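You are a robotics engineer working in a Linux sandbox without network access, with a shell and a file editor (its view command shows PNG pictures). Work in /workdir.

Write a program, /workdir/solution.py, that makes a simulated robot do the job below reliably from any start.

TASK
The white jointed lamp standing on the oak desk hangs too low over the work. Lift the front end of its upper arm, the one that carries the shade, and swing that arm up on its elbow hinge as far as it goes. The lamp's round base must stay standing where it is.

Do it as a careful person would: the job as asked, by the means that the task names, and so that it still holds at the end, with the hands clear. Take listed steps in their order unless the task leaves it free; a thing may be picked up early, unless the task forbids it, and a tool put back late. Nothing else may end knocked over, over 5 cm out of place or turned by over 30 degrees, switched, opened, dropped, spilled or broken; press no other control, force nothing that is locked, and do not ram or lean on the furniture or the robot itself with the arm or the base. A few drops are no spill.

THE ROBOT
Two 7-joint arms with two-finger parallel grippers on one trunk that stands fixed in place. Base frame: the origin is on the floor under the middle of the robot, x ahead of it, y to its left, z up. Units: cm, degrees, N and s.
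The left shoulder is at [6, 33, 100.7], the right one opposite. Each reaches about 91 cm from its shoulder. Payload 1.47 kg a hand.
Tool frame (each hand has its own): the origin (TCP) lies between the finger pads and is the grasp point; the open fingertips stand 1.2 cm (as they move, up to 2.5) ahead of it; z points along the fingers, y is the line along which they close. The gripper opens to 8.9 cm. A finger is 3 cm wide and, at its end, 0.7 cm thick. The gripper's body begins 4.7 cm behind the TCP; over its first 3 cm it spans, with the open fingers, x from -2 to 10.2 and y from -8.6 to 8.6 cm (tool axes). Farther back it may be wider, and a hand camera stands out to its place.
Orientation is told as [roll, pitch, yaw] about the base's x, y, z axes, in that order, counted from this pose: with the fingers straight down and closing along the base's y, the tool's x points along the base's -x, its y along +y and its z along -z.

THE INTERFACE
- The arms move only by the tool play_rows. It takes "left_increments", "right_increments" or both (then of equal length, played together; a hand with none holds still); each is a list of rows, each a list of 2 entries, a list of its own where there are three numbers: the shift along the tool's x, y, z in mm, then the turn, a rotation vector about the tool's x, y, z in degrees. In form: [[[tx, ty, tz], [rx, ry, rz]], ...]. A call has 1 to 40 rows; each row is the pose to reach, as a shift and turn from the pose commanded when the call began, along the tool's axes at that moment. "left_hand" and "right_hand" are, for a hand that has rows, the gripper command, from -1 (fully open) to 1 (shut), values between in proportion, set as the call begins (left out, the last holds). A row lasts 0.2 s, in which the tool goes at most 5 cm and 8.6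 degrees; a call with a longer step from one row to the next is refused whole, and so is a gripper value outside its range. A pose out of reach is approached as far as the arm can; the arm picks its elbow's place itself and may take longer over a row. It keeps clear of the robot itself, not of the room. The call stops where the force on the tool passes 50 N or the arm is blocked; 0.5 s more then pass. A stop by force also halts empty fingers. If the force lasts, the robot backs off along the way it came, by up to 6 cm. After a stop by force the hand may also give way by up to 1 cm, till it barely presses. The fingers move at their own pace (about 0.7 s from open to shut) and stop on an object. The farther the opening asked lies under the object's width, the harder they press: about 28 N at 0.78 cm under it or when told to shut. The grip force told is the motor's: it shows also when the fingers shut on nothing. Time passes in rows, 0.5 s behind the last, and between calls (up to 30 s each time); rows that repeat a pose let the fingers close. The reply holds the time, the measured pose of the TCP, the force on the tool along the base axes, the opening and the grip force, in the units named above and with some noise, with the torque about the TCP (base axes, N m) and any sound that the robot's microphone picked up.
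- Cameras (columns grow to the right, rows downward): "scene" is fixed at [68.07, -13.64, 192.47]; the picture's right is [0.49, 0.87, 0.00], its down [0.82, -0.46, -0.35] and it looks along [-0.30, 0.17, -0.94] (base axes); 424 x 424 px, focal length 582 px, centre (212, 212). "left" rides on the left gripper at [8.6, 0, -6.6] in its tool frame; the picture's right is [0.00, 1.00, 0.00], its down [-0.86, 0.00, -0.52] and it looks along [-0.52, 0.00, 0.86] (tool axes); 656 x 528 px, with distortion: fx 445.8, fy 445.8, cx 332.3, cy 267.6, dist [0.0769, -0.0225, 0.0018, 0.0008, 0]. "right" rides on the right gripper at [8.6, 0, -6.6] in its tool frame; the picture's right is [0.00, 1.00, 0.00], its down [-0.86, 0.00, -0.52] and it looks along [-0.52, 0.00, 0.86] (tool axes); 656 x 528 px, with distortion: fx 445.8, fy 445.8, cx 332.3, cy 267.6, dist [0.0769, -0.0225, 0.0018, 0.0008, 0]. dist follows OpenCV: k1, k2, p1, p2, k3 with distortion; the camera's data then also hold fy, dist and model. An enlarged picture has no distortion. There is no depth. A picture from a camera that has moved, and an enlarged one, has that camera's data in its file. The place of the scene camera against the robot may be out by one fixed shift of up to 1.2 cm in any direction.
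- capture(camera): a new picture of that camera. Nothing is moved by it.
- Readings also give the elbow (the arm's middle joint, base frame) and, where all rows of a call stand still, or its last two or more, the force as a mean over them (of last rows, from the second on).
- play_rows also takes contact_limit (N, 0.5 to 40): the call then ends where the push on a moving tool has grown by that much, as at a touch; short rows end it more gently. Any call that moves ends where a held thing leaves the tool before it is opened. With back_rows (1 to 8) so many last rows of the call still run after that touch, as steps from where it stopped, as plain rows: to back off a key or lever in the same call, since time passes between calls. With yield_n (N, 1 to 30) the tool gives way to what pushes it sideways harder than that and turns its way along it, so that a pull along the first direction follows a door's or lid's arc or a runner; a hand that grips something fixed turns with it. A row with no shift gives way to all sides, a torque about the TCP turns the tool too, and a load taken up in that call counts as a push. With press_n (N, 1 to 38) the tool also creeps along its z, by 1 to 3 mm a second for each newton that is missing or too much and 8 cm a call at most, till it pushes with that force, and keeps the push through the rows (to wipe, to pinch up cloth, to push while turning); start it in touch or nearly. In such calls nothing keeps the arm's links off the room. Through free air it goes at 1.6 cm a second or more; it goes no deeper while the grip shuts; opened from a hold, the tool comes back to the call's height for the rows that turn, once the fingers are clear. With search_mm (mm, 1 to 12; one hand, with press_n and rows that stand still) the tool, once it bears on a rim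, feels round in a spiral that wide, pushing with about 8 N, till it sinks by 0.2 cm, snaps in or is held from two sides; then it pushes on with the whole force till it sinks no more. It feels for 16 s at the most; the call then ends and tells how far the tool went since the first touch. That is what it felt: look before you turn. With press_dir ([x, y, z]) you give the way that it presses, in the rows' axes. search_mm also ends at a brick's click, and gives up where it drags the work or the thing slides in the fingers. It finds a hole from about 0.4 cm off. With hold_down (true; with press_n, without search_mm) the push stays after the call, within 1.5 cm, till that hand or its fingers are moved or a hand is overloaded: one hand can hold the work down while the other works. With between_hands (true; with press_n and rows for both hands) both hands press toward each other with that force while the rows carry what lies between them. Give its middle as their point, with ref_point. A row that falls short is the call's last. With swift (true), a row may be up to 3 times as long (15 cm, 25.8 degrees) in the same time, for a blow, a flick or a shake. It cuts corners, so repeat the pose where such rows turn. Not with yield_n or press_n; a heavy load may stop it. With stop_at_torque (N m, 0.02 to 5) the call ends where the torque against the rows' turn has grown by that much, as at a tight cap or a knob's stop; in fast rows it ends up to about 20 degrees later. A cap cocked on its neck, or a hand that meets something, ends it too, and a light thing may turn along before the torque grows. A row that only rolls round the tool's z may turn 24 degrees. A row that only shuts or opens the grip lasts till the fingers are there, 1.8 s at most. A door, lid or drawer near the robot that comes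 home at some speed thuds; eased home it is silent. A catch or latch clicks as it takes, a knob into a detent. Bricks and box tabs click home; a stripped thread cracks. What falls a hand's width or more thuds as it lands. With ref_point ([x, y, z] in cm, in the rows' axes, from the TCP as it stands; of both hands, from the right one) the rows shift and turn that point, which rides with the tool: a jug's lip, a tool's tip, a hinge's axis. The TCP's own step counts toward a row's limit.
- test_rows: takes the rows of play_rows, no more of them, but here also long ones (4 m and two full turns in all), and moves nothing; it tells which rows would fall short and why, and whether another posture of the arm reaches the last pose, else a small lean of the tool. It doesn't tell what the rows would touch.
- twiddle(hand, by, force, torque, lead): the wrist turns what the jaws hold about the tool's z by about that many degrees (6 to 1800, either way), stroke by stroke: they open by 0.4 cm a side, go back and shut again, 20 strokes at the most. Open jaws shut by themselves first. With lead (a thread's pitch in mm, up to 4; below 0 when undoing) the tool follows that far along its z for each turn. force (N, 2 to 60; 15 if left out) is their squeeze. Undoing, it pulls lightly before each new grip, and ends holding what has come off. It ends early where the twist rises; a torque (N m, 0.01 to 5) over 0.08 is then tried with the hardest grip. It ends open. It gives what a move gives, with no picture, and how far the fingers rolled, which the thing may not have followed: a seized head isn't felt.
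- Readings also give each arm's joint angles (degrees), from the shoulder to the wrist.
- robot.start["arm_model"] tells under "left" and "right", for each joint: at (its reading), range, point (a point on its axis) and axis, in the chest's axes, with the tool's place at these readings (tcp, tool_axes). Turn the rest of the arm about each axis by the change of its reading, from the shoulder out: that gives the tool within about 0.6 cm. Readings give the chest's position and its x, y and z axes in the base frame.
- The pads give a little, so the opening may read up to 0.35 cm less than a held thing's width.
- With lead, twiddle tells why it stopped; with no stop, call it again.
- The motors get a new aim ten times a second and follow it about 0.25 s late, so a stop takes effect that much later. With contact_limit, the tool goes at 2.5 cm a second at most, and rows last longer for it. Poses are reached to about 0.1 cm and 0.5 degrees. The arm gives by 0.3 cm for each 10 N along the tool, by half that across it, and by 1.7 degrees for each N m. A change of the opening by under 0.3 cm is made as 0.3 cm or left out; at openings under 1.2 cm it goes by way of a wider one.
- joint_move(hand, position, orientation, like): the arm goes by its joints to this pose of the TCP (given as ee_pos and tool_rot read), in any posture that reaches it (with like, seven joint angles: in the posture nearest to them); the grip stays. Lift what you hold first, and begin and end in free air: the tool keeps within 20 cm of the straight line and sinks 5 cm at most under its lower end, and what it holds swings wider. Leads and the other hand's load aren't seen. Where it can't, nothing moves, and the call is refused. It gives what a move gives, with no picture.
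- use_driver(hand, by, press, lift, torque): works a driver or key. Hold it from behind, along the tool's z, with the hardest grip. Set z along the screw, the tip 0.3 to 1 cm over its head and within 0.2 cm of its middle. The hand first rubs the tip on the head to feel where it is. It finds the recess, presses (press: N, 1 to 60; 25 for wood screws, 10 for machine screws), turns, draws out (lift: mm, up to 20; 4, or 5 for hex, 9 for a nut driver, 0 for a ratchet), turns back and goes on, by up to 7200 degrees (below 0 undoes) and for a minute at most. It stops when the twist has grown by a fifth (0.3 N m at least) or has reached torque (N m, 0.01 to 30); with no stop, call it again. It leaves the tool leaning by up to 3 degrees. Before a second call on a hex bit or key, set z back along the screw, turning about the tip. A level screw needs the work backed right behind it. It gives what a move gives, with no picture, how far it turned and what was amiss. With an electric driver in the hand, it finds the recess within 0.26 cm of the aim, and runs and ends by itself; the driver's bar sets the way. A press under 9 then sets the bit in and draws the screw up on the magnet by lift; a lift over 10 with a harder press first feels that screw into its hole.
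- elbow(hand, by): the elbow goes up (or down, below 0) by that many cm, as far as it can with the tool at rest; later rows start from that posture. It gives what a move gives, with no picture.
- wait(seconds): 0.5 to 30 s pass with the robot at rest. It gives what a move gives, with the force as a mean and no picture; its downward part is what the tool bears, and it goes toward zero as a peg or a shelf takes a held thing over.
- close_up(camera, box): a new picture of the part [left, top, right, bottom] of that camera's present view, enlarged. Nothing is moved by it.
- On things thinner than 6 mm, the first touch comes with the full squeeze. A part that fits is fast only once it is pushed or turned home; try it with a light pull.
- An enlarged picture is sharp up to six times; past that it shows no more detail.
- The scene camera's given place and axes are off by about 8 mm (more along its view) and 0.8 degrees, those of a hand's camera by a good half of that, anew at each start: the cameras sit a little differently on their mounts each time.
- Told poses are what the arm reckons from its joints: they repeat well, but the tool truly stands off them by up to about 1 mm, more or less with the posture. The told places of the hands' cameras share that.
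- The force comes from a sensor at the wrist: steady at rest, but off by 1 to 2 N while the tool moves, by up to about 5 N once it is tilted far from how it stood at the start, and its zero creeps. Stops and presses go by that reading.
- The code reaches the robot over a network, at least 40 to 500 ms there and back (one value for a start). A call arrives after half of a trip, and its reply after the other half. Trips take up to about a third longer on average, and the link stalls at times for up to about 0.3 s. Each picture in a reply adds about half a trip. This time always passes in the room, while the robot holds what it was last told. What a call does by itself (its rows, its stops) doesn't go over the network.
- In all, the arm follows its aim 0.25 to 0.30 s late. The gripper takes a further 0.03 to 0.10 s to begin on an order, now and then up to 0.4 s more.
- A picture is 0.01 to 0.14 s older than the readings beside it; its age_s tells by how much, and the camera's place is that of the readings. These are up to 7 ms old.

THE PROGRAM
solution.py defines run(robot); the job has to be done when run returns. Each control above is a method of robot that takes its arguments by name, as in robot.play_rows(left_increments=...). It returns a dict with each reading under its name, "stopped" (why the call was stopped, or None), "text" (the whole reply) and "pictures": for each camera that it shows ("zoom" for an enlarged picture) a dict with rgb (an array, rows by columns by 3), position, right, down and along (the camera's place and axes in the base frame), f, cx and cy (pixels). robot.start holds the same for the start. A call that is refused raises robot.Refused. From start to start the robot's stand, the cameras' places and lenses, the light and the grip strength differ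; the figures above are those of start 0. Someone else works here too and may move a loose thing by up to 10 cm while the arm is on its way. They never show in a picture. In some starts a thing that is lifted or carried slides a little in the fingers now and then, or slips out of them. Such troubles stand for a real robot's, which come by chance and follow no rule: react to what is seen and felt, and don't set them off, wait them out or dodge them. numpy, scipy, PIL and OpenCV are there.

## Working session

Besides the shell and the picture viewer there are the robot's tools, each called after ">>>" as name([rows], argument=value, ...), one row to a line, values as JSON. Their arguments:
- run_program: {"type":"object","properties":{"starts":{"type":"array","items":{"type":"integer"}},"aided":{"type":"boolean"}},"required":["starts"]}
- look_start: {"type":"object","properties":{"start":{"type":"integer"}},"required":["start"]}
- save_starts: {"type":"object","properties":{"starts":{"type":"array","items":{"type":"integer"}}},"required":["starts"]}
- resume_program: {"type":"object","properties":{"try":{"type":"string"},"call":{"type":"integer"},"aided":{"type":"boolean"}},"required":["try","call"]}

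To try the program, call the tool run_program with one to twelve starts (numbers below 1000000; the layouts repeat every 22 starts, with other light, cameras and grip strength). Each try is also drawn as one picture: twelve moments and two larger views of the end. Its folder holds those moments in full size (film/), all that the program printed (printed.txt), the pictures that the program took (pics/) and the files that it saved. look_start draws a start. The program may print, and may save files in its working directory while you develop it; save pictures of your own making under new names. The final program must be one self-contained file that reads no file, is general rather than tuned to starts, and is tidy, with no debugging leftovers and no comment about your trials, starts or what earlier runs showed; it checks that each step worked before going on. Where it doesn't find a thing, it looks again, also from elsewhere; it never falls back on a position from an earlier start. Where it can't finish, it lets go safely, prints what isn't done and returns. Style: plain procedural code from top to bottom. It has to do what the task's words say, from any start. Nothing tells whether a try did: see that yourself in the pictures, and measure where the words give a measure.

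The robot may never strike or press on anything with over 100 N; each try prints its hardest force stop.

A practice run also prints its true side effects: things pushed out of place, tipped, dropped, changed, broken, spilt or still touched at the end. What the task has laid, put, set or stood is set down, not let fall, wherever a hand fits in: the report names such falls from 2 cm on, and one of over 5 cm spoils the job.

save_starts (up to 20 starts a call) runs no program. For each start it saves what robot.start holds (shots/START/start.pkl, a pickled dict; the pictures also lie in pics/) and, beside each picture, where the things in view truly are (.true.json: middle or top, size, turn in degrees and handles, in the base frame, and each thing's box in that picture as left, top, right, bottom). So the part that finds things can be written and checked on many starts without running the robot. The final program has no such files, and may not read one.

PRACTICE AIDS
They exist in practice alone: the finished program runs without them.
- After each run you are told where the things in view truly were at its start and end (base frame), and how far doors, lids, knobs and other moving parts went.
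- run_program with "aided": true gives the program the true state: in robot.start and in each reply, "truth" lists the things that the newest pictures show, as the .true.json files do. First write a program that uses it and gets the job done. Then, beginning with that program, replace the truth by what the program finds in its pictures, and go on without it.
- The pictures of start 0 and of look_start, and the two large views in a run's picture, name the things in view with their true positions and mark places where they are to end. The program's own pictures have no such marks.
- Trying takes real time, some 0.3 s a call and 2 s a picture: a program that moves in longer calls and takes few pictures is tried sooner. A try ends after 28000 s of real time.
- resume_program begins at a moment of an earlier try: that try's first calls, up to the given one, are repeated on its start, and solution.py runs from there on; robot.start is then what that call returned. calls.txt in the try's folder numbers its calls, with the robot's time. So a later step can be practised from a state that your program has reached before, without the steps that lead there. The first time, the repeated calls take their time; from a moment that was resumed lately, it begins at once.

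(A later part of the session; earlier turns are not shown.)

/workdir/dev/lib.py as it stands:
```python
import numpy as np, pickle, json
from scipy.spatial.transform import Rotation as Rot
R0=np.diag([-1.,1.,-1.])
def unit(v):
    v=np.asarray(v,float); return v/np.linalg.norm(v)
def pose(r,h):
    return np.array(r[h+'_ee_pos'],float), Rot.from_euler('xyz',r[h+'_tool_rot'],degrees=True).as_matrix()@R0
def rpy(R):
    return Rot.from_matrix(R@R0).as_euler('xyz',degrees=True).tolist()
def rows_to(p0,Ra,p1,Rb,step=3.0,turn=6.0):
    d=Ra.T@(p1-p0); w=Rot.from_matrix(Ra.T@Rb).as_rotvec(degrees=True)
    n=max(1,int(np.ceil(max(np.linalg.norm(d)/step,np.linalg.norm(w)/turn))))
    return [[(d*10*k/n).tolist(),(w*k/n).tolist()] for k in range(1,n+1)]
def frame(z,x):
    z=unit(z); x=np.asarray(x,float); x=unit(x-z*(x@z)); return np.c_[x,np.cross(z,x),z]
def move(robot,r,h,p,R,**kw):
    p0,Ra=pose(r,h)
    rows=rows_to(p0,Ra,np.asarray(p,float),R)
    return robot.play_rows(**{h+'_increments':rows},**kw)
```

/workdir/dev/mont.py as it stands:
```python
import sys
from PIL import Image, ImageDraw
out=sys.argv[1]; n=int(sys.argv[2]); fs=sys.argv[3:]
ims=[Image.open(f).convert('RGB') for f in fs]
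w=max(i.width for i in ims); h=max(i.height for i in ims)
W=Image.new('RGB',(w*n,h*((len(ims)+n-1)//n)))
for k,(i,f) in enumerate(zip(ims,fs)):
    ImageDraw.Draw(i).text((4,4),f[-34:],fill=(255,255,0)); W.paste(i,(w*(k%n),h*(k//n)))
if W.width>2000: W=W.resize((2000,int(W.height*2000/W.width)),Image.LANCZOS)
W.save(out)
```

```bash
cd /workdir; for s in 0 1 2 3 4 5; do echo == $s; head -12 runs/008_start$s/printed.txt | cut -c1-200; done; p=runs/008_start2/pics; ls $p/*.png; python dev/mont.py dev/m.png 3 $(ls $p/*.png | tail -n 9); tail -12 runs/008_start2/calls.txt
```

```text
== 0
  go right 0.02 [56.2, -17.5, -4.4, 63.7, -12.4, 115.3, -157.3] [4.2, -36.41, 130.2] None
  go left 0.1 [37.0, -17.3, 6.0, 63.6, -6.8, 115.1, -160.2] [2.7, 34.79, 130.19] None
  go left 0.09 [86.3, -27.4, -42.1, 100.3, -20.5, 70.1, -175.3] [8.9, 43.19, 128.5] None
[99.8, -56.1, -51.7, 151.3, 30.3, -39.4, 33.4] [13.91, 54.51, 119.71]
err along 0.5 perp -0.12102638266399324
every row is in reach
  go left 0.13 [152.6, -37.5, -86.7, 130.4, 25.1, -57.5, 47.0] [24.01, 36.39, 124.08] None
  go left 0.11 [172.4, -43.3, -102.8, 109.4, 24.3, -51.4, 40.6] [27.4, 30.69, 121.2] None
[ 3.2 -0.1 -2.1] [-0.15 -0.29 -0.28]
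0 F [-3.2 -0.4  0.3] T [ 0.08  0.03 -0.01] err [-0.15  0.04 -0.09] [0.1 0.1 0.2] 1.11 27.7 None [ 172  -43 -103  109   24  -51   40]
2 F [ 1.9 -9.4 -0. ] T [0.01 0.   0.32] err [ 0.   -0.25 -0.05] [0.1 0.2 0.7] 1.11 28.0 None [ 172  -43 -102  109   25  -51   41]
4 F [ 1.4 -8.6  0.4] T [-0.13 -0.08  0.22] err [-0.08 -0.14 -0.02] [0.  0.2 0.5] 1.11 27.9 None [ 172  -43 -101  108   26  -50   42]
== 1
  go right 0.11 [41.5, -19.8, 4.2, 66.7, -7.7, 110.5, -163.1] [1.98, -35.99, 130.02] None
  go left 0.07 [47.0, -18.4, 1.1, 64.5, -13.5, 115.0, -152.0] [2.99, 36.1, 130.2] None
  go left 0.14 [103.5, -35.5, -56.2, 94.1, -32.4, 75.5, -175.3] [13.71, 46.2, 126.2] None
[7.0, -25.6, 3.4, 136.4, 123.2, 36.1, -25.7] [-1.89, 33.7, 129.39]
err along 0.5 perp 0.05385617666638945
every row is in reach
  go left 0.1 [6.3, -6.8, 27.8, 119.2, 166.3, 24.1, -63.3] [6.9, 30.4, 130.3] None
  go left 0.07 [9.3, 12.9, 28.6, 97.8, 171.6, 19.2, -76.8] [16.5, 28.7, 128.22] None
[-0.6  0.2  0. ] [-0.01  0.    0.04]
0 F [-1.4 -0.5  0.1] T [-0.02  0.05  0.08] err [-0.03 -0.12  0.03] [ 0.1 -0.3 -0. ] 1.12 26.1 None [  9  13  28  98 172  19 -77]
2 F [ 1.3 -9.3  0.2] T [0.01 0.05 0.24] err [ 0.08 -0.25 -0.  ] [ 0.5 -0.2  0.3] 1.12 25.7 None [  9  13  29  97 171  18 -75]
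4 F [ 1.9 -9.9  0.3] T [0.01 0.09 0.18] err [ 0.01 -0.3   0.03] [ 0.2 -0.3  0.5] 1.12 26.3 None [  8  13  29  96 171  17 -72]
== 2
  go right 0.09 [55.5, -18.2, -3.6, 64.7, -11.0, 113.2, -161.4] [3.89, -36.6, 130.2] None
  go left 0.05 [33.4, -17.3, 7.7, 63.2, -7.3, 116.4, -156.7] [2.52, 34.5, 130.21] None
  go left 0.11 [87.6, -35.5, -43.0, 102.5, -26.4, 74.0, -175.1] [9.01, 47.02, 126.79] None
[89.2, -62.8, -48.5, 153.8, 33.1, -31.1, 28.2] [9.61, 57.5, 117.18]
err along -0.4999999999999999 perp 0.1478085796985699
every row is in reach
  go left 0.08 [138.2, -44.1, -76.4, 137.6, 23.8, -56.4, 41.6] [23.89, 42.2, 122.58] None
  go left 0.1 [157.6, -45.8, -93.1, 118.3, 21.2, -50.8, 39.3] [27.58, 36.2, 120.91] None
[2.4 0.5 0.8] [ 0.07  0.1  -0.28]
0 F [-1.5 -1.1  0.1] T [0.08 0.04 0.04] err [-0.11 -0.15  0.03] [0.1 0.1 0.1] 1.11 28.0 None [158 -46 -93 118  21 -51  39]
2 F [  2.4 -10.7  -0. ] T [-0.03 -0.02  0.09] err [ 0.02 -0.2  -0.  ] [0.1 0.1 0.1] 1.11 28.0 None [157 -46 -92 118  22 -50  40]
4 F [  3.7 -11.7   0.1] T [ 0.06 -0.06 -0.15] err [-0.08 -0.07  0.  ] [-0.1 -0.  -0.2] 1.11 27.8 None [156 -46 -91 117  23 -50  41]
== 3
  go right 0.07 [56.1, -17.6, -4.1, 63.8, -12.7, 115.3, -157.4] [4.21, -36.41, 130.21] None
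  go left 0.03 [41.1, -17.3, 3.9, 63.7, -8.4, 115.2, -159.3] [2.9, 35.19, 130.2] None
  go left 0.16 [85.6, -27.0, -41.7, 100.4, -19.7, 70.1, -175.6] [8.7, 43.0, 128.6] None
[-17.3, -40.1, 31.4, 143.4, 130.4, 41.0, -14.3] [-7.89, 25.81, 126.0]
err along 0.5 perp -0.18334741830426698
every row is in reach
  go left 0.09 [-38.0, -31.1, 73.1, 121.2, 165.2, 25.6, -35.4] [-1.8, 20.52, 126.61] None
  go left 0.13 [-69.6, -33.7, 100.1, 101.4, 164.5, 22.5, -31.4] [4.89, 15.21, 124.62] None
[-0.1 -0.2  0.7] [0.09 0.06 0.06]
0 F [-1.1  2.4  0. ] T [-0.05  0.04  0.01] err [-0.03  0.13 -0.09] [-0.2  0.3  0.4] 1.13 25.6 None [-69 -34 100 102 165  23 -32]
2 F [ 1.7 -9.   0.1] T [0.1  0.01 0.28] err [ 0.09 -0.19 -0.08] [0.  0.3 0.9] 1.13 25.6 None [-70 -33 100 101 164  22 -30]
4 F [ 2.1 -9.6  0.2] T [-0.03  0.05  0.17] err [ 0.01  0.02 -0.09] [-0.3  0.2  0.5] 1.13 26.2 None [-70 -32 101 100 164  21 -29]
== 4
  go right 0.05 [43.4, -19.9, 2.9, 66.9, -8.0, 110.4, -162.7] [2.11, -36.29, 130.0] None
  go left 0.06 [46.5, -18.4, 1.2, 64.4, -13.2, 115.1, -152.2] [3.0, 36.0, 130.2] None
  go left 0.09 [103.7, -35.5, -56.2, 93.7, -32.7, 75.8, -175.5] [13.69, 46.18, 126.28] None
[7.2, -25.6, 3.2, 136.4, 123.0, 36.0, -25.9] [-1.91, 33.7, 129.4]
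err along -0.49999999999999994 perp 0.008843367458120744
every row is in reach
  go left 0.07 [7.2, -6.3, 25.9, 119.2, 164.3, 24.8, -61.7] [7.2, 30.5, 130.31] None
  go left 0.07 [10.3, 12.8, 26.6, 98.0, 168.7, 19.5, -73.8] [16.5, 28.7, 128.19] None
[1.1 0.9 2.2] [ 0.24  0.33 -0.22]
0 F [-1.4  1.6  0.3] T [ 0.06 -0.04  0.05] err [-0.05 -0.05 -0.01] [ 0.1 -0.4  0.2] 1.12 26.6 None [ 10  13  27  98 169  20 -74]
2 F [ 1.3 -9.2  0.6] T [ 0.01 -0.05  0.43] err [ 0.13 -0.41  0.03] [ 0.5 -0.1  0.9] 1.12 25.6 None [ 10  13  27  97 168  18 -72]
4 F [ 1.7 -9.5  0.1] T [-0.02 -0.04  0.36] err [ 0.06 -0.35 -0.02] [ 0.3 -0.3  0.6] 1.12 25.9 None [  9  13  27  96 168  18 -69]
== 5
  go right 0.06 [41.2, -18.1, 3.8, 64.7, -5.6, 112.9, -165.1] [2.7, -35.39, 130.21] None
  go left 0.02 [38.0, -16.7, 5.2, 62.5, -8.7, 117.1, -155.9] [3.0, 34.7, 130.29] None
  go left 0.12 [86.8, -35.4, -42.6, 102.7, -26.3, 73.6, -175.3] [8.8, 47.0, 126.79] None
[89.8, -63.2, -49.0, 154.0, 32.5, -31.7, 28.1] [9.89, 57.6, 117.0]
err along 0.4999999999999999 perp -0.017992463719701535
every row is in reach
  go left 0.11 [139.7, -42.9, -76.9, 137.7, 24.3, -57.4, 42.7] [23.89, 41.39, 122.98] None
  go left 0.09 [159.1, -44.5, -94.0, 118.0, 22.0, -51.2, 39.9] [27.3, 35.51, 121.31] None
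[ 2.  -1.   3.7] [ 0.31  0.41 -0.02]
0 F [-1.4  0.2 -0.1] T [ 0.1   0.01 -0.04] err [ 0.03 -0.04  0.01] [0.2 0.1 0.2] 1.13 20.8 None [159 -44 -94 118  22 -51  40]
2 F [ 1.9 -9.6 -0.4] T [-0.02  0.02  0.26] err [ 0.2  -0.23  0.07] [0.5 0.2 0.5] 1.13 21.0 None [158 -44 -93 118  23 -50  40]
4 F [ 2.5 -9.5 -0.2] T [0.1  0.01 0.13] err [ 0.12 -0.07  0.09] [0.4 0.2 0.3] 1.13 20.4 None [158 -44 -92 117  24 -50  41]
runs/008_start2/pics/000_left.png
runs/008_start2/pics/000_right.png
runs/008_start2/pics/000_scene.png
runs/008_start2/pics/003_left.png
runs/008_start2/pics/004_right.png
runs/008_start2/pics/005_scene.png
runs/008_start2/pics/007_left.png
runs/008_start2/pics/010_left.png
runs/008_start2/pics/013_left.png
runs/008_start2/pics/014_right.png
runs/008_start2/pics/033_right.png
runs/008_start2/pics/046_right.png
runs/008_start2/pics/052_right.png
runs/008_start2/pics/057_left.png
runs/008_start2/pics/060_left.png
runs/008_start2/pics/061_right.png
runs/008_start2/pics/062_scene.png
41 51.8 s play_rows
42 53.0 s play_rows
43 54.2 s play_rows
44 54.3 s capture
45 55.6 s play_rows
46 57.4 s play_rows
47 59.7 s play_rows
48 59.8 s capture
49 62.4 s play_rows
50 62.5 s capture
51 62.6 s capture
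52 62.7 s capture
```

View /workdir/dev/m.png

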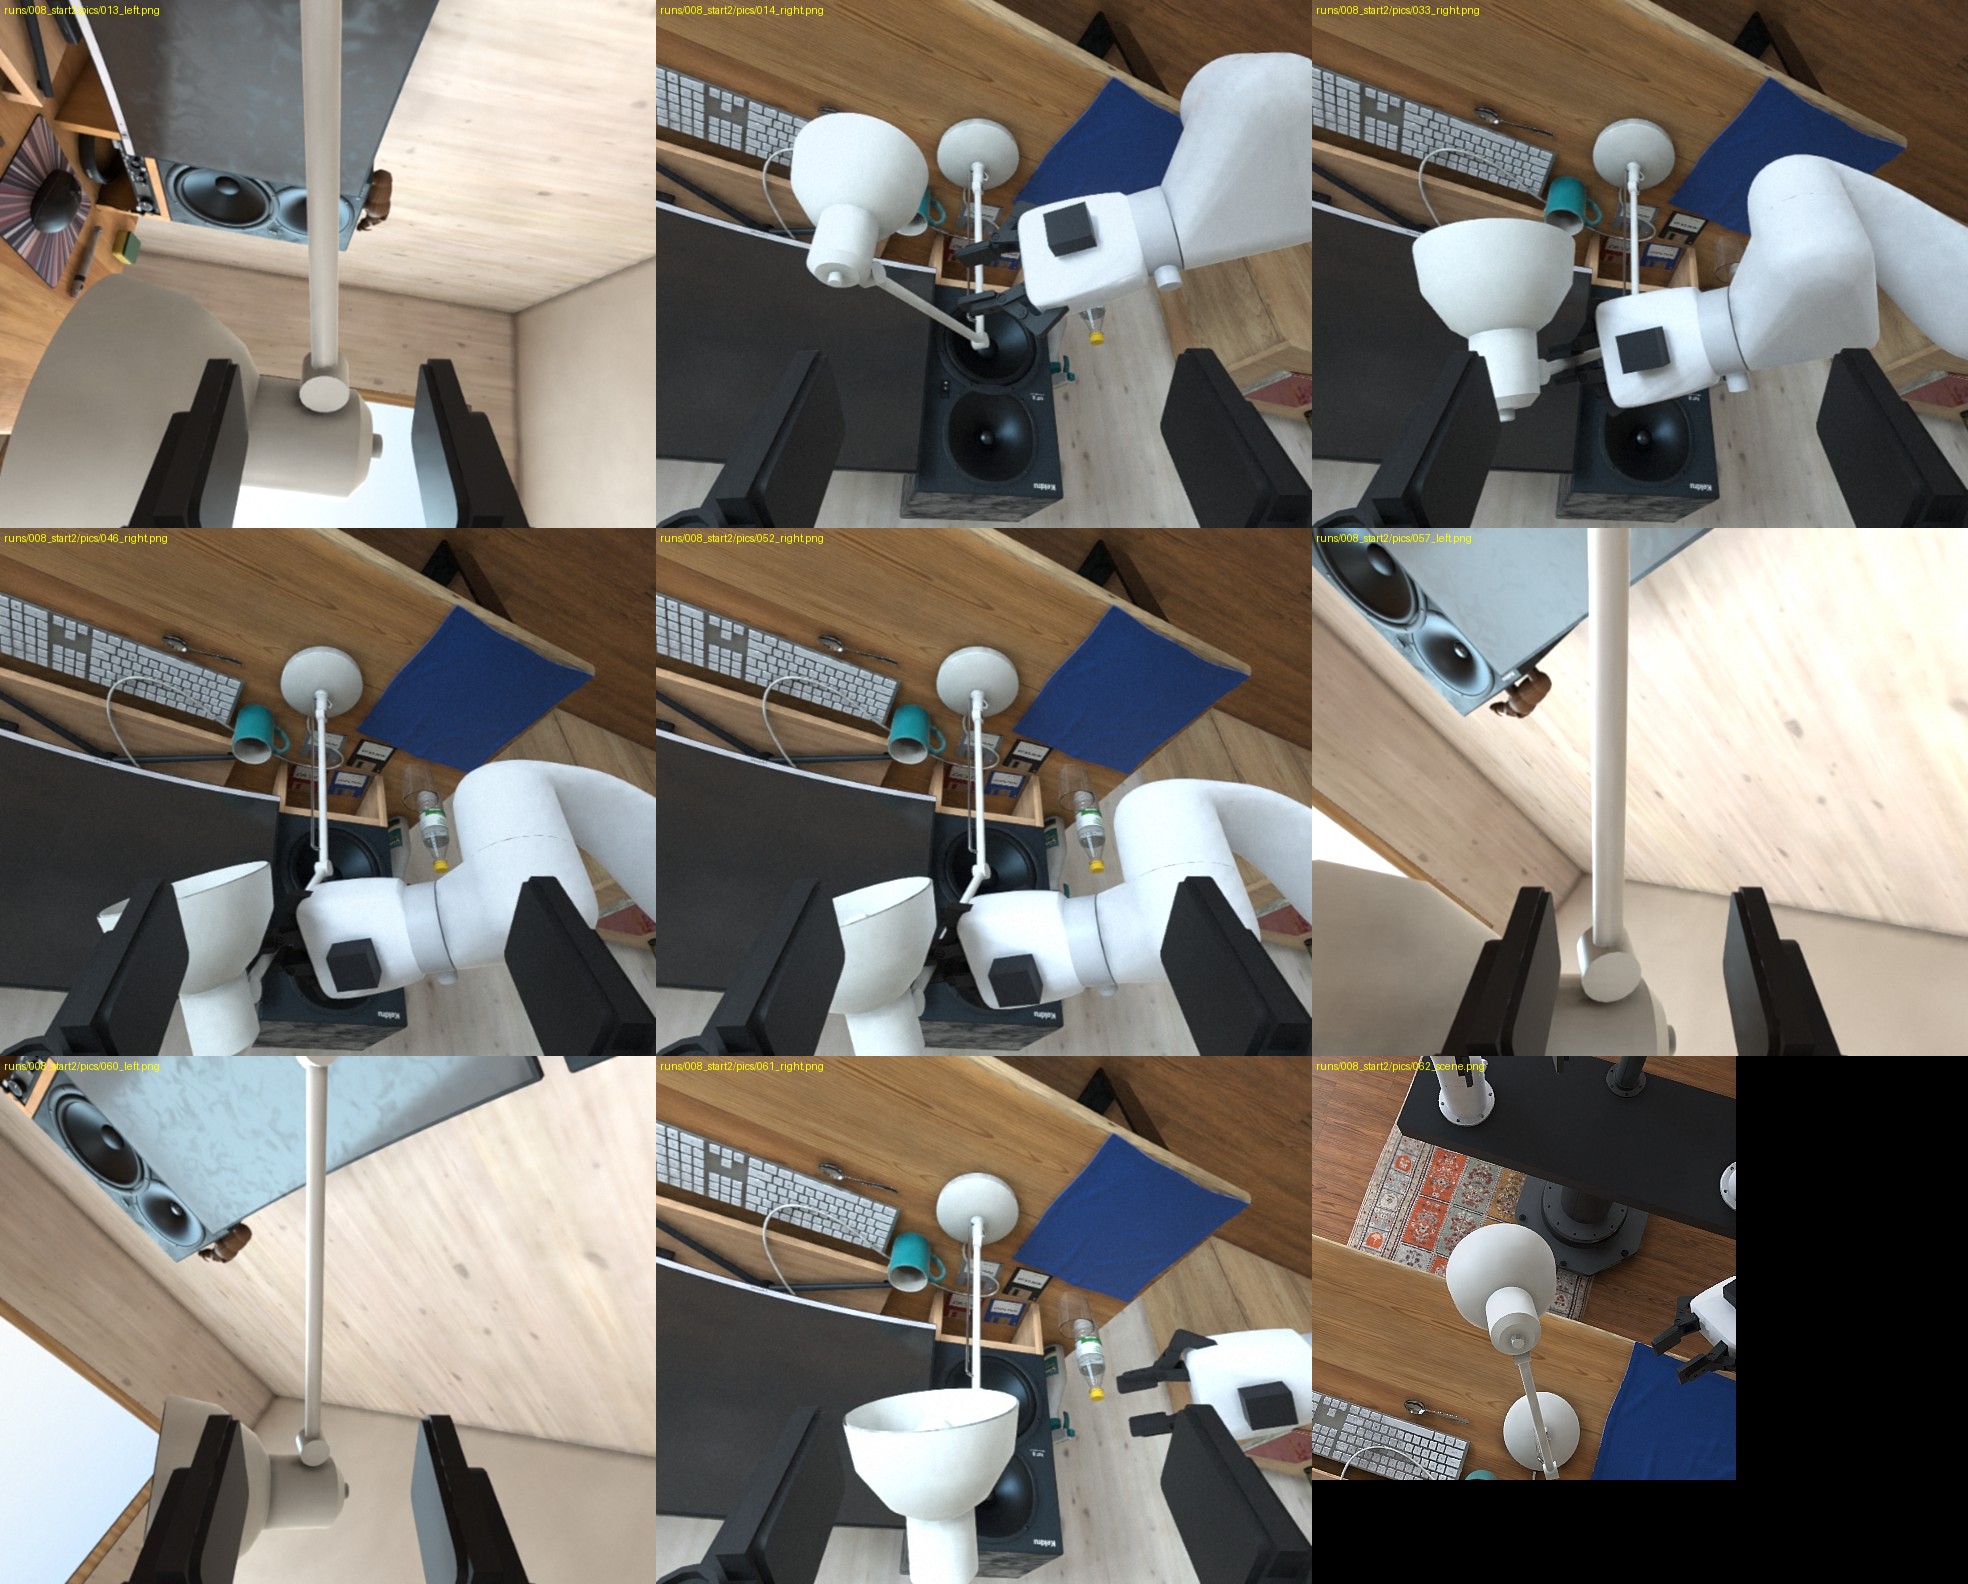

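```bash
cd /workdir; cat dev/lib.py > solution.py; cat >> solution.py <<'E'
def run(robot):
    r=robot.start
    def tr():
        q=robot.capture(camera='right')
        T={t['name']:t for t in q['truth']}
        print('   ',[(k[:9],T[k].get('now',T[k].get('tilt')),T[k].get('pivot',T[k]['centre']),T[k].get('axis')) for k in ('upper lamp arm','lower lamp arm','desk lamp','lamp shade') if k in T])
    def show(r): print(r['t'],r['left_ee_pos'],r['left_tool_rot'],r['left_wrist_force'],r['left_ft_torque'],r['left_width'],r['left_finger_force'],r['stopped'],r['left_joint angles'])
    show(r); tr()
    r=robot.play_rows(left_increments=[[[0,0,0],[0,0,0]]]*4,left_hand=0); show(r); print(r['text']); tr()
    robot.capture(camera='left')
    r=robot.wait(seconds=1); show(r); tr()
    for k in range(5):
        r=robot.play_rows(left_increments=[[[0,0,-20],[0,0,0]]]); show(r); tr()
E
```

```text
(no output)
```

>>> resume_program(try="008_start2", call=45, aided=true)

```text
start 2: the program ran to its end; ended at 66 s after 16 calls; force stops 0; side effects: none; picture: runs/009_start2/film.png
truly, at the start (base frame, cm): upper lamp arm middle [62.9, -2.5, 115.2], turned to -0.0 degrees (shut 0.0, open 40.0); lamp button middle [52.3, -15.2, 120.9], slid to -0.0 (shut 0.0, open 0.3); lamp shade middle [52.4, -15.2, 111.3], turned to -0.0 degrees (shut 0.0, open 45.0)
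truly, at the end (base frame, cm): upper lamp arm middle [64.3, 2.1, 122.7], turned to 40.0 degrees (shut 0.0, open 40.0); lamp button middle [56.9, -2.8, 137.7], slid to -0.0 (shut 0.0, open 0.3); lamp shade middle [51.7, -6.2, 130.4], turned to -0.0 degrees (shut 0.0, open 45.0); lower lamp arm middle [70.4, 6.1, 98.3], turned to 0.0 degrees (shut 0.0, open 20.0)
truly, parts that move: upper lamp arm turns from 0 (shut) to 40 (open) degrees: -0 at the start, -0 to 40 on the way, 40 at the end; lamp button slides from 0 (shut) to 3 (open) mm: -0 at the start, -0 to -0 on the way, -0 at the end; lamp shade turns from 0 (shut) to 45 (open) degrees: -0 at the start, -0 to -0 on the way, -0 at the end; lower lamp arm turns from 0 (shut) to 20 (open) degrees: 0.1 at the start, 0 to 0.1 on the way, 0 at the end; lamp post turns from -60 (shut) to 60 (open) degrees: -0 at the start, -0.2 to -0 on the way, -0.2 at the end; monitor screen turns from 0 (shut) to 12 (open) degrees: -0 at the start, -0 to -0 on the way, -0 at the end; left speaker power switch turns from -11 (shut) to 11 (open) degrees: -11 at the start, -11 to -11 on the way, -11 at the end
8.88
right_finger_force: 0.0
right_joint angles: [55.4, -18.4, -3.5, 65.0, -11.0, 113.1, -161.3]
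right_elbow: [3.81, -36.68, 130.2]
left joints allow a turn about the tool's z of: [350.0, -170.0]
chest position: [-0.03, -0.02, 100.69]
chest axes: [[1.0, 0.0, 0.0], [0.0, 1.0, 0.0001], [0.0, -0.0001, 1.0]]
    [('upper lam', 40.0, [70.7, 6.9, 112.7], [-0.76, 0.66, 0.0]), ('lower lam', -0.0, [69.7, 5.7, 82.7], [0.76, -0.66, 0.0]), ('lamp shad', -0.0, [60.3, -5.2, 132.6], [-0.76, 0.66, 0.0])]
59.3 [63.13, -2.06, 129.97] [91.1, -54.1, -131.4] [0.4, -2.1, -1.7] [0.11, 0.04, -0.35] 4.53 2.2 None [146.3, -42.8, -76.3, 99.8, 50.5, -32.6, 51.6]
    [('upper lam', 40.0, [70.7, 6.9, 112.7], [-0.76, 0.66, 0.0]), ('lower lam', -0.0, [69.7, 5.7, 82.7], [0.76, -0.66, 0.0]), ('lamp shad', -0.0, [60.3, -5.2, 132.6], [-0.76, 0.66, 0.0])]
60.2 [61.66, -0.68, 129.92] [90.8, -54.0, -130.8] [0.6, -2.0, 0.4] [0.08, 0.1, -0.31] 4.47 1.4 None [141.8, -44.0, -71.4, 104.0, 51.4, -34.8, 50.5]
    [('upper lam', 40.0, [70.9, 6.7, 112.7], [-0.65, 0.76, 0.0]), ('lower lam', -0.0, [69.7, 5.7, 82.7], [0.65, -0.76, 0.0]), ('lamp shad', -0.0, [58.7, -3.7, 132.6], [-0.65, 0.76, 0.0])]
62.1 [60.67, 0.94, 128.92] [90.0, -54.3, -129.9] [2.4, 0.8, 0.9] [0.08, 0.11, -0.31] 4.44 0.2 None [137.3, -46.1, -67.6, 109.0, 50.8, -36.4, 51.1]
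    [('upper lam', 40.0, [71.0, 6.5, 112.7], [-0.55, 0.83, 0.0]), ('lower lam', 0.0, [69.7, 5.7, 82.7], [0.55, -0.83, 0.0]), ('lamp shad', -0.0, [57.7, -2.3, 132.6], [-0.55, 0.83, 0.0])]
63.8 [59.13, 2.25, 129.03] [90.0, -54.4, -129.9] [2.6, 0.4, 0.9] [0.08, 0.1, -0.29] 4.44 0.0 None [132.8, -46.9, -63.5, 112.9, 51.8, -37.4, 51.1]
    [('upper lam', 40.0, [71.0, 6.5, 112.7], [-0.55, 0.83, 0.0]), ('lower lam', 0.0, [69.7, 5.7, 82.7], [0.55, -0.83, 0.0]), ('lamp shad', -0.0, [57.7, -2.3, 132.6], [-0.55, 0.83, 0.0])]
64.8 [57.56, 3.55, 129.05] [90.0, -54.4, -130.0] [2.8, 0.2, 1.0] [0.1, 0.12, -0.28] 4.44 0.1 None [128.5, -48.1, -59.3, 116.8, 52.9, -38.4, 50.9]
    [('upper lam', 40.0, [71.0, 6.5, 112.7], [-0.55, 0.83, 0.0]), ('lower lam', 0.0, [69.7, 5.7, 82.7], [0.55, -0.83, 0.0]), ('lamp shad', -0.0, [57.7, -2.3, 132.6], [-0.55, 0.83, 0.0])]
65.7 [56.11, 4.83, 129.01] [90.0, -54.4, -129.9] [2.3, 0.8, 0.6] [0.04, 0.06, -0.3] 4.44 0.1 None [124.5, -49.4, -55.6, 120.3, 54.2, -39.2, 50.5]
    [('upper lam', 40.0, [71.0, 6.5, 112.7], [-0.55, 0.83, 0.0]), ('lower lam', 0.0, [69.7, 5.7, 82.7], [0.55, -0.83, 0.0]), ('lamp shad', -0.0, [57.7, -2.3, 132.6], [-0.55, 0.83, 0.0])]
```

```bash
cd /workdir; head -14 runs/009_start2/printed.txt | cut -c1-300; ls runs/009_start2/pics/*left.png; ls runs/009_start2/pics/ | tail -30
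```

```text
55.6 [63.86, -1.5, 128.82] [89.6, -53.3, -129.3] [4.4, 2.5, -22.3] [0.27, -0.1, -0.3] 1.11 27.7 None [146.2, -43.1, -77.3, 100.4, 50.0, -33.0, 51.3]
    [('upper lam', 40.0, [71.6, 7.7, 112.9], [-0.77, 0.64, 0.0]), ('lower lam', -0.0, [70.0, 5.9, 82.9], [0.77, -0.64, 0.0]), ('lamp shad', -0.0, [61.7, -4.0, 133.3], [-0.77, 0.64, 0.0])]
57.5 [63.13, -2.06, 129.97] [91.1, -54.1, -131.4] [0.2, -2.4, -1.8] [0.11, 0.03, -0.29] 4.53 2.5 None [146.3, -42.8, -76.2, 99.8, 50.5, -32.6, 51.6]
t: 57.5
left_ee_pos: [63.13, -2.06, 129.97]
left_tool_rot: [91.1, -54.1, -131.4]
left_wrist_force: [0.2, -2.4, -1.8]
left_mean force: [0.91, -1.61, -4.66]
left_ft_torque: [0.11, 0.03, -0.29]
left_width: 4.53
left_finger_force: 2.5
left_joint angles: [146.3, -42.8, -76.2, 99.8, 50.5, -32.6, 51.6]
left_elbow: [24.61, 39.29, 123.0]
right_ee_pos: [29.28, -12.25, 139.07]
runs/009_start2/pics/060_left.png
056_right.json
056_right.png
059_right.json
059_right.png
060_left.json
060_left.png
062_right.json
062_right.png
064_right.json
064_right.png
066_right.json
066_right.png
069_right.json
069_right.png
071_right.json
071_right.png
073_right.json
073_right.png
```

View /workdir/runs/009_start2/pics/060_left.png

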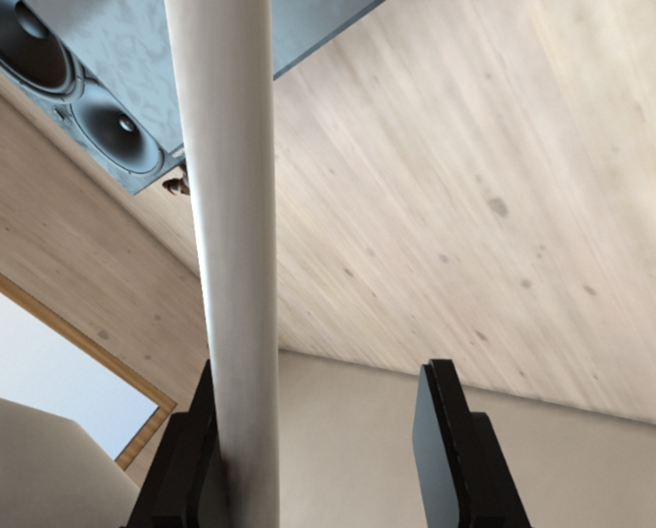

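```bash
cd /workdir; cat > dev/see.py <<'E'
import cv2
import numpy as np
from scipy.optimize import least_squares
from scipy.spatial.transform import Rotation

UP = np.array([0.0, 0.0, 1.0])

# The lamp's build (cm).
BASE_RADIUS = 7.8
POST = 8.5           # from the base's rim up to the lower hinge
LOWER_ARM = 30.0
UPPER_ARM = 25.5
TUBE_RADIUS = 0.65


def unit(v):
    return v / np.linalg.norm(v, axis=-1, keepdims=True)


def sample(view, image, points):
    """The image's values where the view shows these points; NaN outside the picture."""
    ray = points - view["position"]
    depth = np.maximum(ray @ view["along"], 1e-3)
    x, y = ray @ view["right"] / depth, ray @ view["down"] / depth
    k1, k2, p1, p2, k3 = view.get("dist", np.zeros(5))
    r2 = x * x + y * y
    gain = 1 + r2 * (k1 + r2 * (k2 + r2 * k3))
    col = view["cx"] + view["f"] * (x * gain + 2 * p1 * x * y + p2 * (r2 + 2 * x * x))
    row = view["cy"] + view.get("fy", view["f"]) * (y * gain + 2 * p2 * x * y + p1 * (r2 + 2 * y * y))
    col, row = (np.where(r2 < 1.5, v - OFF, -10).astype(np.float32) for v in (col, row))
    return cv2.remap(image, col, row, cv2.INTER_LINEAR, borderValue=(np.nan,) * 4)

OFF=0.5
def whiteness(rgb):
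    """From 0 to 1: how bright and colourless the colours are."""
    high, low = rgb.max(axis=-1), rgb.min(axis=-1)
    return np.clip((high - 75) / 40, 0, 1) * np.clip((0.3 - (high - low) / (high + 1)) / 0.12, 0, 1)


def prepare(view,camera):
    smooth = cv2.GaussianBlur(view["rgb"].astype(np.float32), (0, 0), 0.7)
    return dict(view, camera=camera, smooth=smooth, white=whiteness(smooth))


def disc_score(view, xs, ys, z):
    """For each place of a level grid: how much it looks like the middle of a white disc of the base's size."""
    step = xs[1] - xs[0]
    span = np.arange(-int((BASE_RADIUS + 3) / step), int((BASE_RADIUS + 3) / step) + 1) * step
    radius = np.hypot(*np.meshgrid(span, span))
    white = sample(view, view["white"], np.stack(np.broadcast_arrays(xs[:, None], ys, z), axis=-1))
    seen = np.isfinite(white).astype(np.float32)
    white = np.nan_to_num(white)
    means, shares = [], []
    for zone in (radius < BASE_RADIUS, (radius >= BASE_RADIUS) & (radius < BASE_RADIUS + 2.5)):
        kernel = (zone / zone.sum()).astype(np.float32)
        shares.append(cv2.filter2D(seen, -1, kernel, borderType=cv2.BORDER_CONSTANT))
        means.append(cv2.filter2D(white, -1, kernel, borderType=cv2.BORDER_CONSTANT) / np.maximum(shares[-1], 0.1))
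    return np.where(shares[1] > 0.7, means[0] - means[1], np.nan)


def find_bases(views):
    """Places where at least two views show a round white base, the likeliest first."""
    xs, ys, zs = np.arange(20.0, 120), np.arange(-70.0, 70), np.arange(50.0, 105)
    scores = np.array([[disc_score(view, xs, ys, z) for z in zs] for view in views])
    score = np.sort(np.nan_to_num(scores), axis=0)[-2:]
    score = 0.3 * score[1] + 0.7 * score[0]
    bases = []
    while score.max() > 0.3 and len(bases) < 3:
        k, i, j = np.unravel_index(score.argmax(), score.shape)
        bases.append((np.array([xs[i], ys[j], zs[k]]),score.max()))
        score[max(k - 15, 0):k + 16, max(i - 10, 0):i + 11, max(j - 10, 0):j + 11] = 0
    return bases
E
cat > dev/t1.py <<'E'
import sys,pickle,json,time; sys.path.insert(0,'dev')
from see import *
for s in range(40):
    d=pickle.load(open(f'shots/{s}/start.pkl','rb'))
    P=[t for t in json.load(open(f'shots/{s}/pics/000_scene.true.json'))['things'] if t['name']=='upper lamp arm'][0]['pivot']
    B=np.array(P)+[-0.9,-1.1,-112.7]
    t=time.time()
    b=find_bases([prepare(v,c) for c,v in d['pictures'].items()])
    print(s,[((p-B).round(1).tolist(),round(float(q),2)) for p,q in b],round(time.time()-t,2))
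E
python dev/t1.py
```

```text
0 [([-2.0, 0.0, 77.0], 0.86), ([-14.0, -21.0, 104.0], 0.5), ([-13.0, -1.0, 90.0], 0.48)] 0.73
1 [([-2.0, 0.0, 76.0], 0.8), ([11.0, -20.0, 75.0], 0.53), ([9.0, -47.0, 76.0], 0.49)] 0.71
2 [([-1.0, 0.0, 77.0], 0.84), ([9.0, -20.0, 79.0], 0.43), ([-12.0, -2.0, 88.0], 0.43)] 0.7
3 [([-1.0, 0.0, 75.0], 0.79), ([12.0, -21.0, 73.0], 0.57), ([12.0, -46.0, 75.0], 0.55)] 0.71
4 [([-1.0, -1.0, 76.0], 0.82), ([9.0, -46.0, 79.0], 0.54), ([9.0, -18.0, 79.0], 0.54)] 0.69
5 [([-1.0, 0.0, 75.0], 0.83), ([-15.0, -22.0, 104.0], 0.62), ([14.0, -21.0, 74.0], 0.55)] 0.7
6 [([-1.0, 1.0, 76.0], 0.85), ([-14.0, -21.0, 104.0], 0.56), ([-12.0, 0.0, 89.0], 0.53)] 0.71
7 [([0.0, -1.0, 72.0], 0.77), ([-16.0, -21.0, 104.0], 0.53), ([16.0, -22.0, 69.0], 0.48)] 0.68
8 [([-1.0, 0.0, 76.0], 0.83), ([-12.0, -1.0, 89.0], 0.48), ([-14.0, -22.0, 104.0], 0.44)] 0.66
9 [([-2.0, 0.0, 76.0], 0.88), ([8.0, -44.0, 77.0], 0.52), ([-16.0, -22.0, 104.0], 0.47)] 0.66
10 [([-1.0, 0.0, 75.0], 0.84), ([-12.0, -1.0, 87.0], 0.53), ([13.0, -48.0, 73.0], 0.52)] 0.68
11 [([-2.0, 0.0, 78.0], 0.86), ([6.0, -42.0, 81.0], 0.53), ([2.0, -18.0, 85.0], 0.44)] 0.69
12 [([-3.0, -1.0, 77.0], 0.84), ([10.0, -46.0, 75.0], 0.5), ([9.0, -20.0, 77.0], 0.44)] 0.69
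13 [([-2.0, 0.0, 77.0], 0.86), ([10.0, -45.0, 78.0], 0.53), ([12.0, -21.0, 74.0], 0.51)] 0.69
14 [([0.0, 0.0, 73.0], 0.79), ([-15.0, -22.0, 104.0], 0.52), ([-11.0, -1.0, 86.0], 0.44)] 0.7
15 [([-2.0, -1.0, 78.0], 0.79), ([3.0, -40.0, 84.0], 0.53), ([1.0, -18.0, 87.0], 0.43)] 0.7
16 [([0.0, 0.0, 75.0], 0.76), ([-14.0, -21.0, 104.0], 0.44), ([-31.0, -42.0, 73.0], 0.43)] 0.68
17 [([-1.0, 0.0, 74.0], 0.82), ([-12.0, -2.0, 88.0], 0.46), ([1.0, -40.0, 84.0], 0.44)] 0.68
18 [([0.0, 0.0, 76.0], 0.79), ([-15.0, -22.0, 104.0], 0.48), ([-11.0, -1.0, 88.0], 0.44)] 0.71
19 [([-3.0, -1.0, 78.0], 0.86), ([-13.0, -22.0, 103.0], 0.5), ([8.0, 1.0, 66.0], 0.45)] 0.69
20 [([-3.0, -1.0, 79.0], 0.86), ([2.0, -41.0, 84.0], 0.45), ([-14.0, -2.0, 91.0], 0.44)] 0.71
21 [([-1.0, 0.0, 75.0], 0.83), ([10.0, -19.0, 77.0], 0.53), ([11.0, -44.0, 75.0], 0.53)] 0.7
22 [([0.0, 0.0, 74.0], 0.78), ([-10.0, -22.0, 99.0], 0.46), ([10.0, -20.0, 75.0], 0.41)] 0.69
23 [([-3.0, -1.0, 78.0], 0.84), ([-14.0, -2.0, 90.0], 0.49), ([8.0, 0.0, 65.0], 0.43)] 0.68
24 [([0.0, 0.0, 75.0], 0.76), ([-15.0, -21.0, 104.0], 0.44), ([-11.0, -2.0, 87.0], 0.43)] 0.67
25 [([-2.0, 0.0, 76.0], 0.88), ([11.0, -20.0, 75.0], 0.55), ([-16.0, -21.0, 104.0], 0.52)] 0.67
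26 [([-2.0, 0.0, 77.0], 0.83), ([12.0, -20.0, 74.0], 0.6), ([-13.0, -1.0, 88.0], 0.47)] 0.68
27 [([-1.0, 0.0, 74.0], 0.79), ([11.0, -21.0, 74.0], 0.56), ([0.0, -18.0, 86.0], 0.43)] 0.69
28 [([-1.0, 0.0, 75.0], 0.84), ([-12.0, -1.0, 88.0], 0.46), ([-16.0, -21.0, 104.0], 0.44)] 0.68
29 [([-3.0, -1.0, 77.0], 0.82), ([7.0, -44.0, 80.0], 0.49), ([-14.0, -2.0, 89.0], 0.46)] 0.7
30 [([-1.0, 0.0, 76.0], 0.81), ([-16.0, -22.0, 104.0], 0.55), ([3.0, -19.0, 84.0], 0.42)] 0.72
31 [([-1.0, -1.0, 75.0], 0.83), ([13.0, -20.0, 73.0], 0.56), ([-15.0, -22.0, 104.0], 0.47)] 0.72
32 [([-3.0, 0.0, 78.0], 0.79), ([16.0, -21.0, 69.0], 0.57), ([-15.0, -22.0, 104.0], 0.55)] 0.69
33 [([0.0, 0.0, 75.0], 0.8), ([-13.0, -21.0, 104.0], 0.48), ([16.0, -20.0, 69.0], 0.41)] 0.69
34 [([-2.0, 0.0, 77.0], 0.86), ([10.0, -19.0, 77.0], 0.57), ([-16.0, -21.0, 104.0], 0.47)] 0.69
35 [([-3.0, -1.0, 78.0], 0.85), ([10.0, -47.0, 77.0], 0.52), ([14.0, -21.0, 72.0], 0.46)] 0.67
36 [([-1.0, -1.0, 75.0], 0.85), ([11.0, -20.0, 76.0], 0.55), ([-14.0, -23.0, 104.0], 0.48)] 0.69
37 [([1.0, 0.0, 73.0], 0.8), ([14.0, -21.0, 71.0], 0.56), ([13.0, -47.0, 73.0], 0.5)] 0.68
38 [([-1.0, 0.0, 75.0], 0.85), ([8.0, -20.0, 79.0], 0.55), ([12.0, -46.0, 74.0], 0.54)] 0.69
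39 [([-1.0, 0.0, 76.0], 0.81), ([6.0, -42.0, 81.0], 0.51), ([-15.0, -22.0, 104.0], 0.49)] 0.68
```

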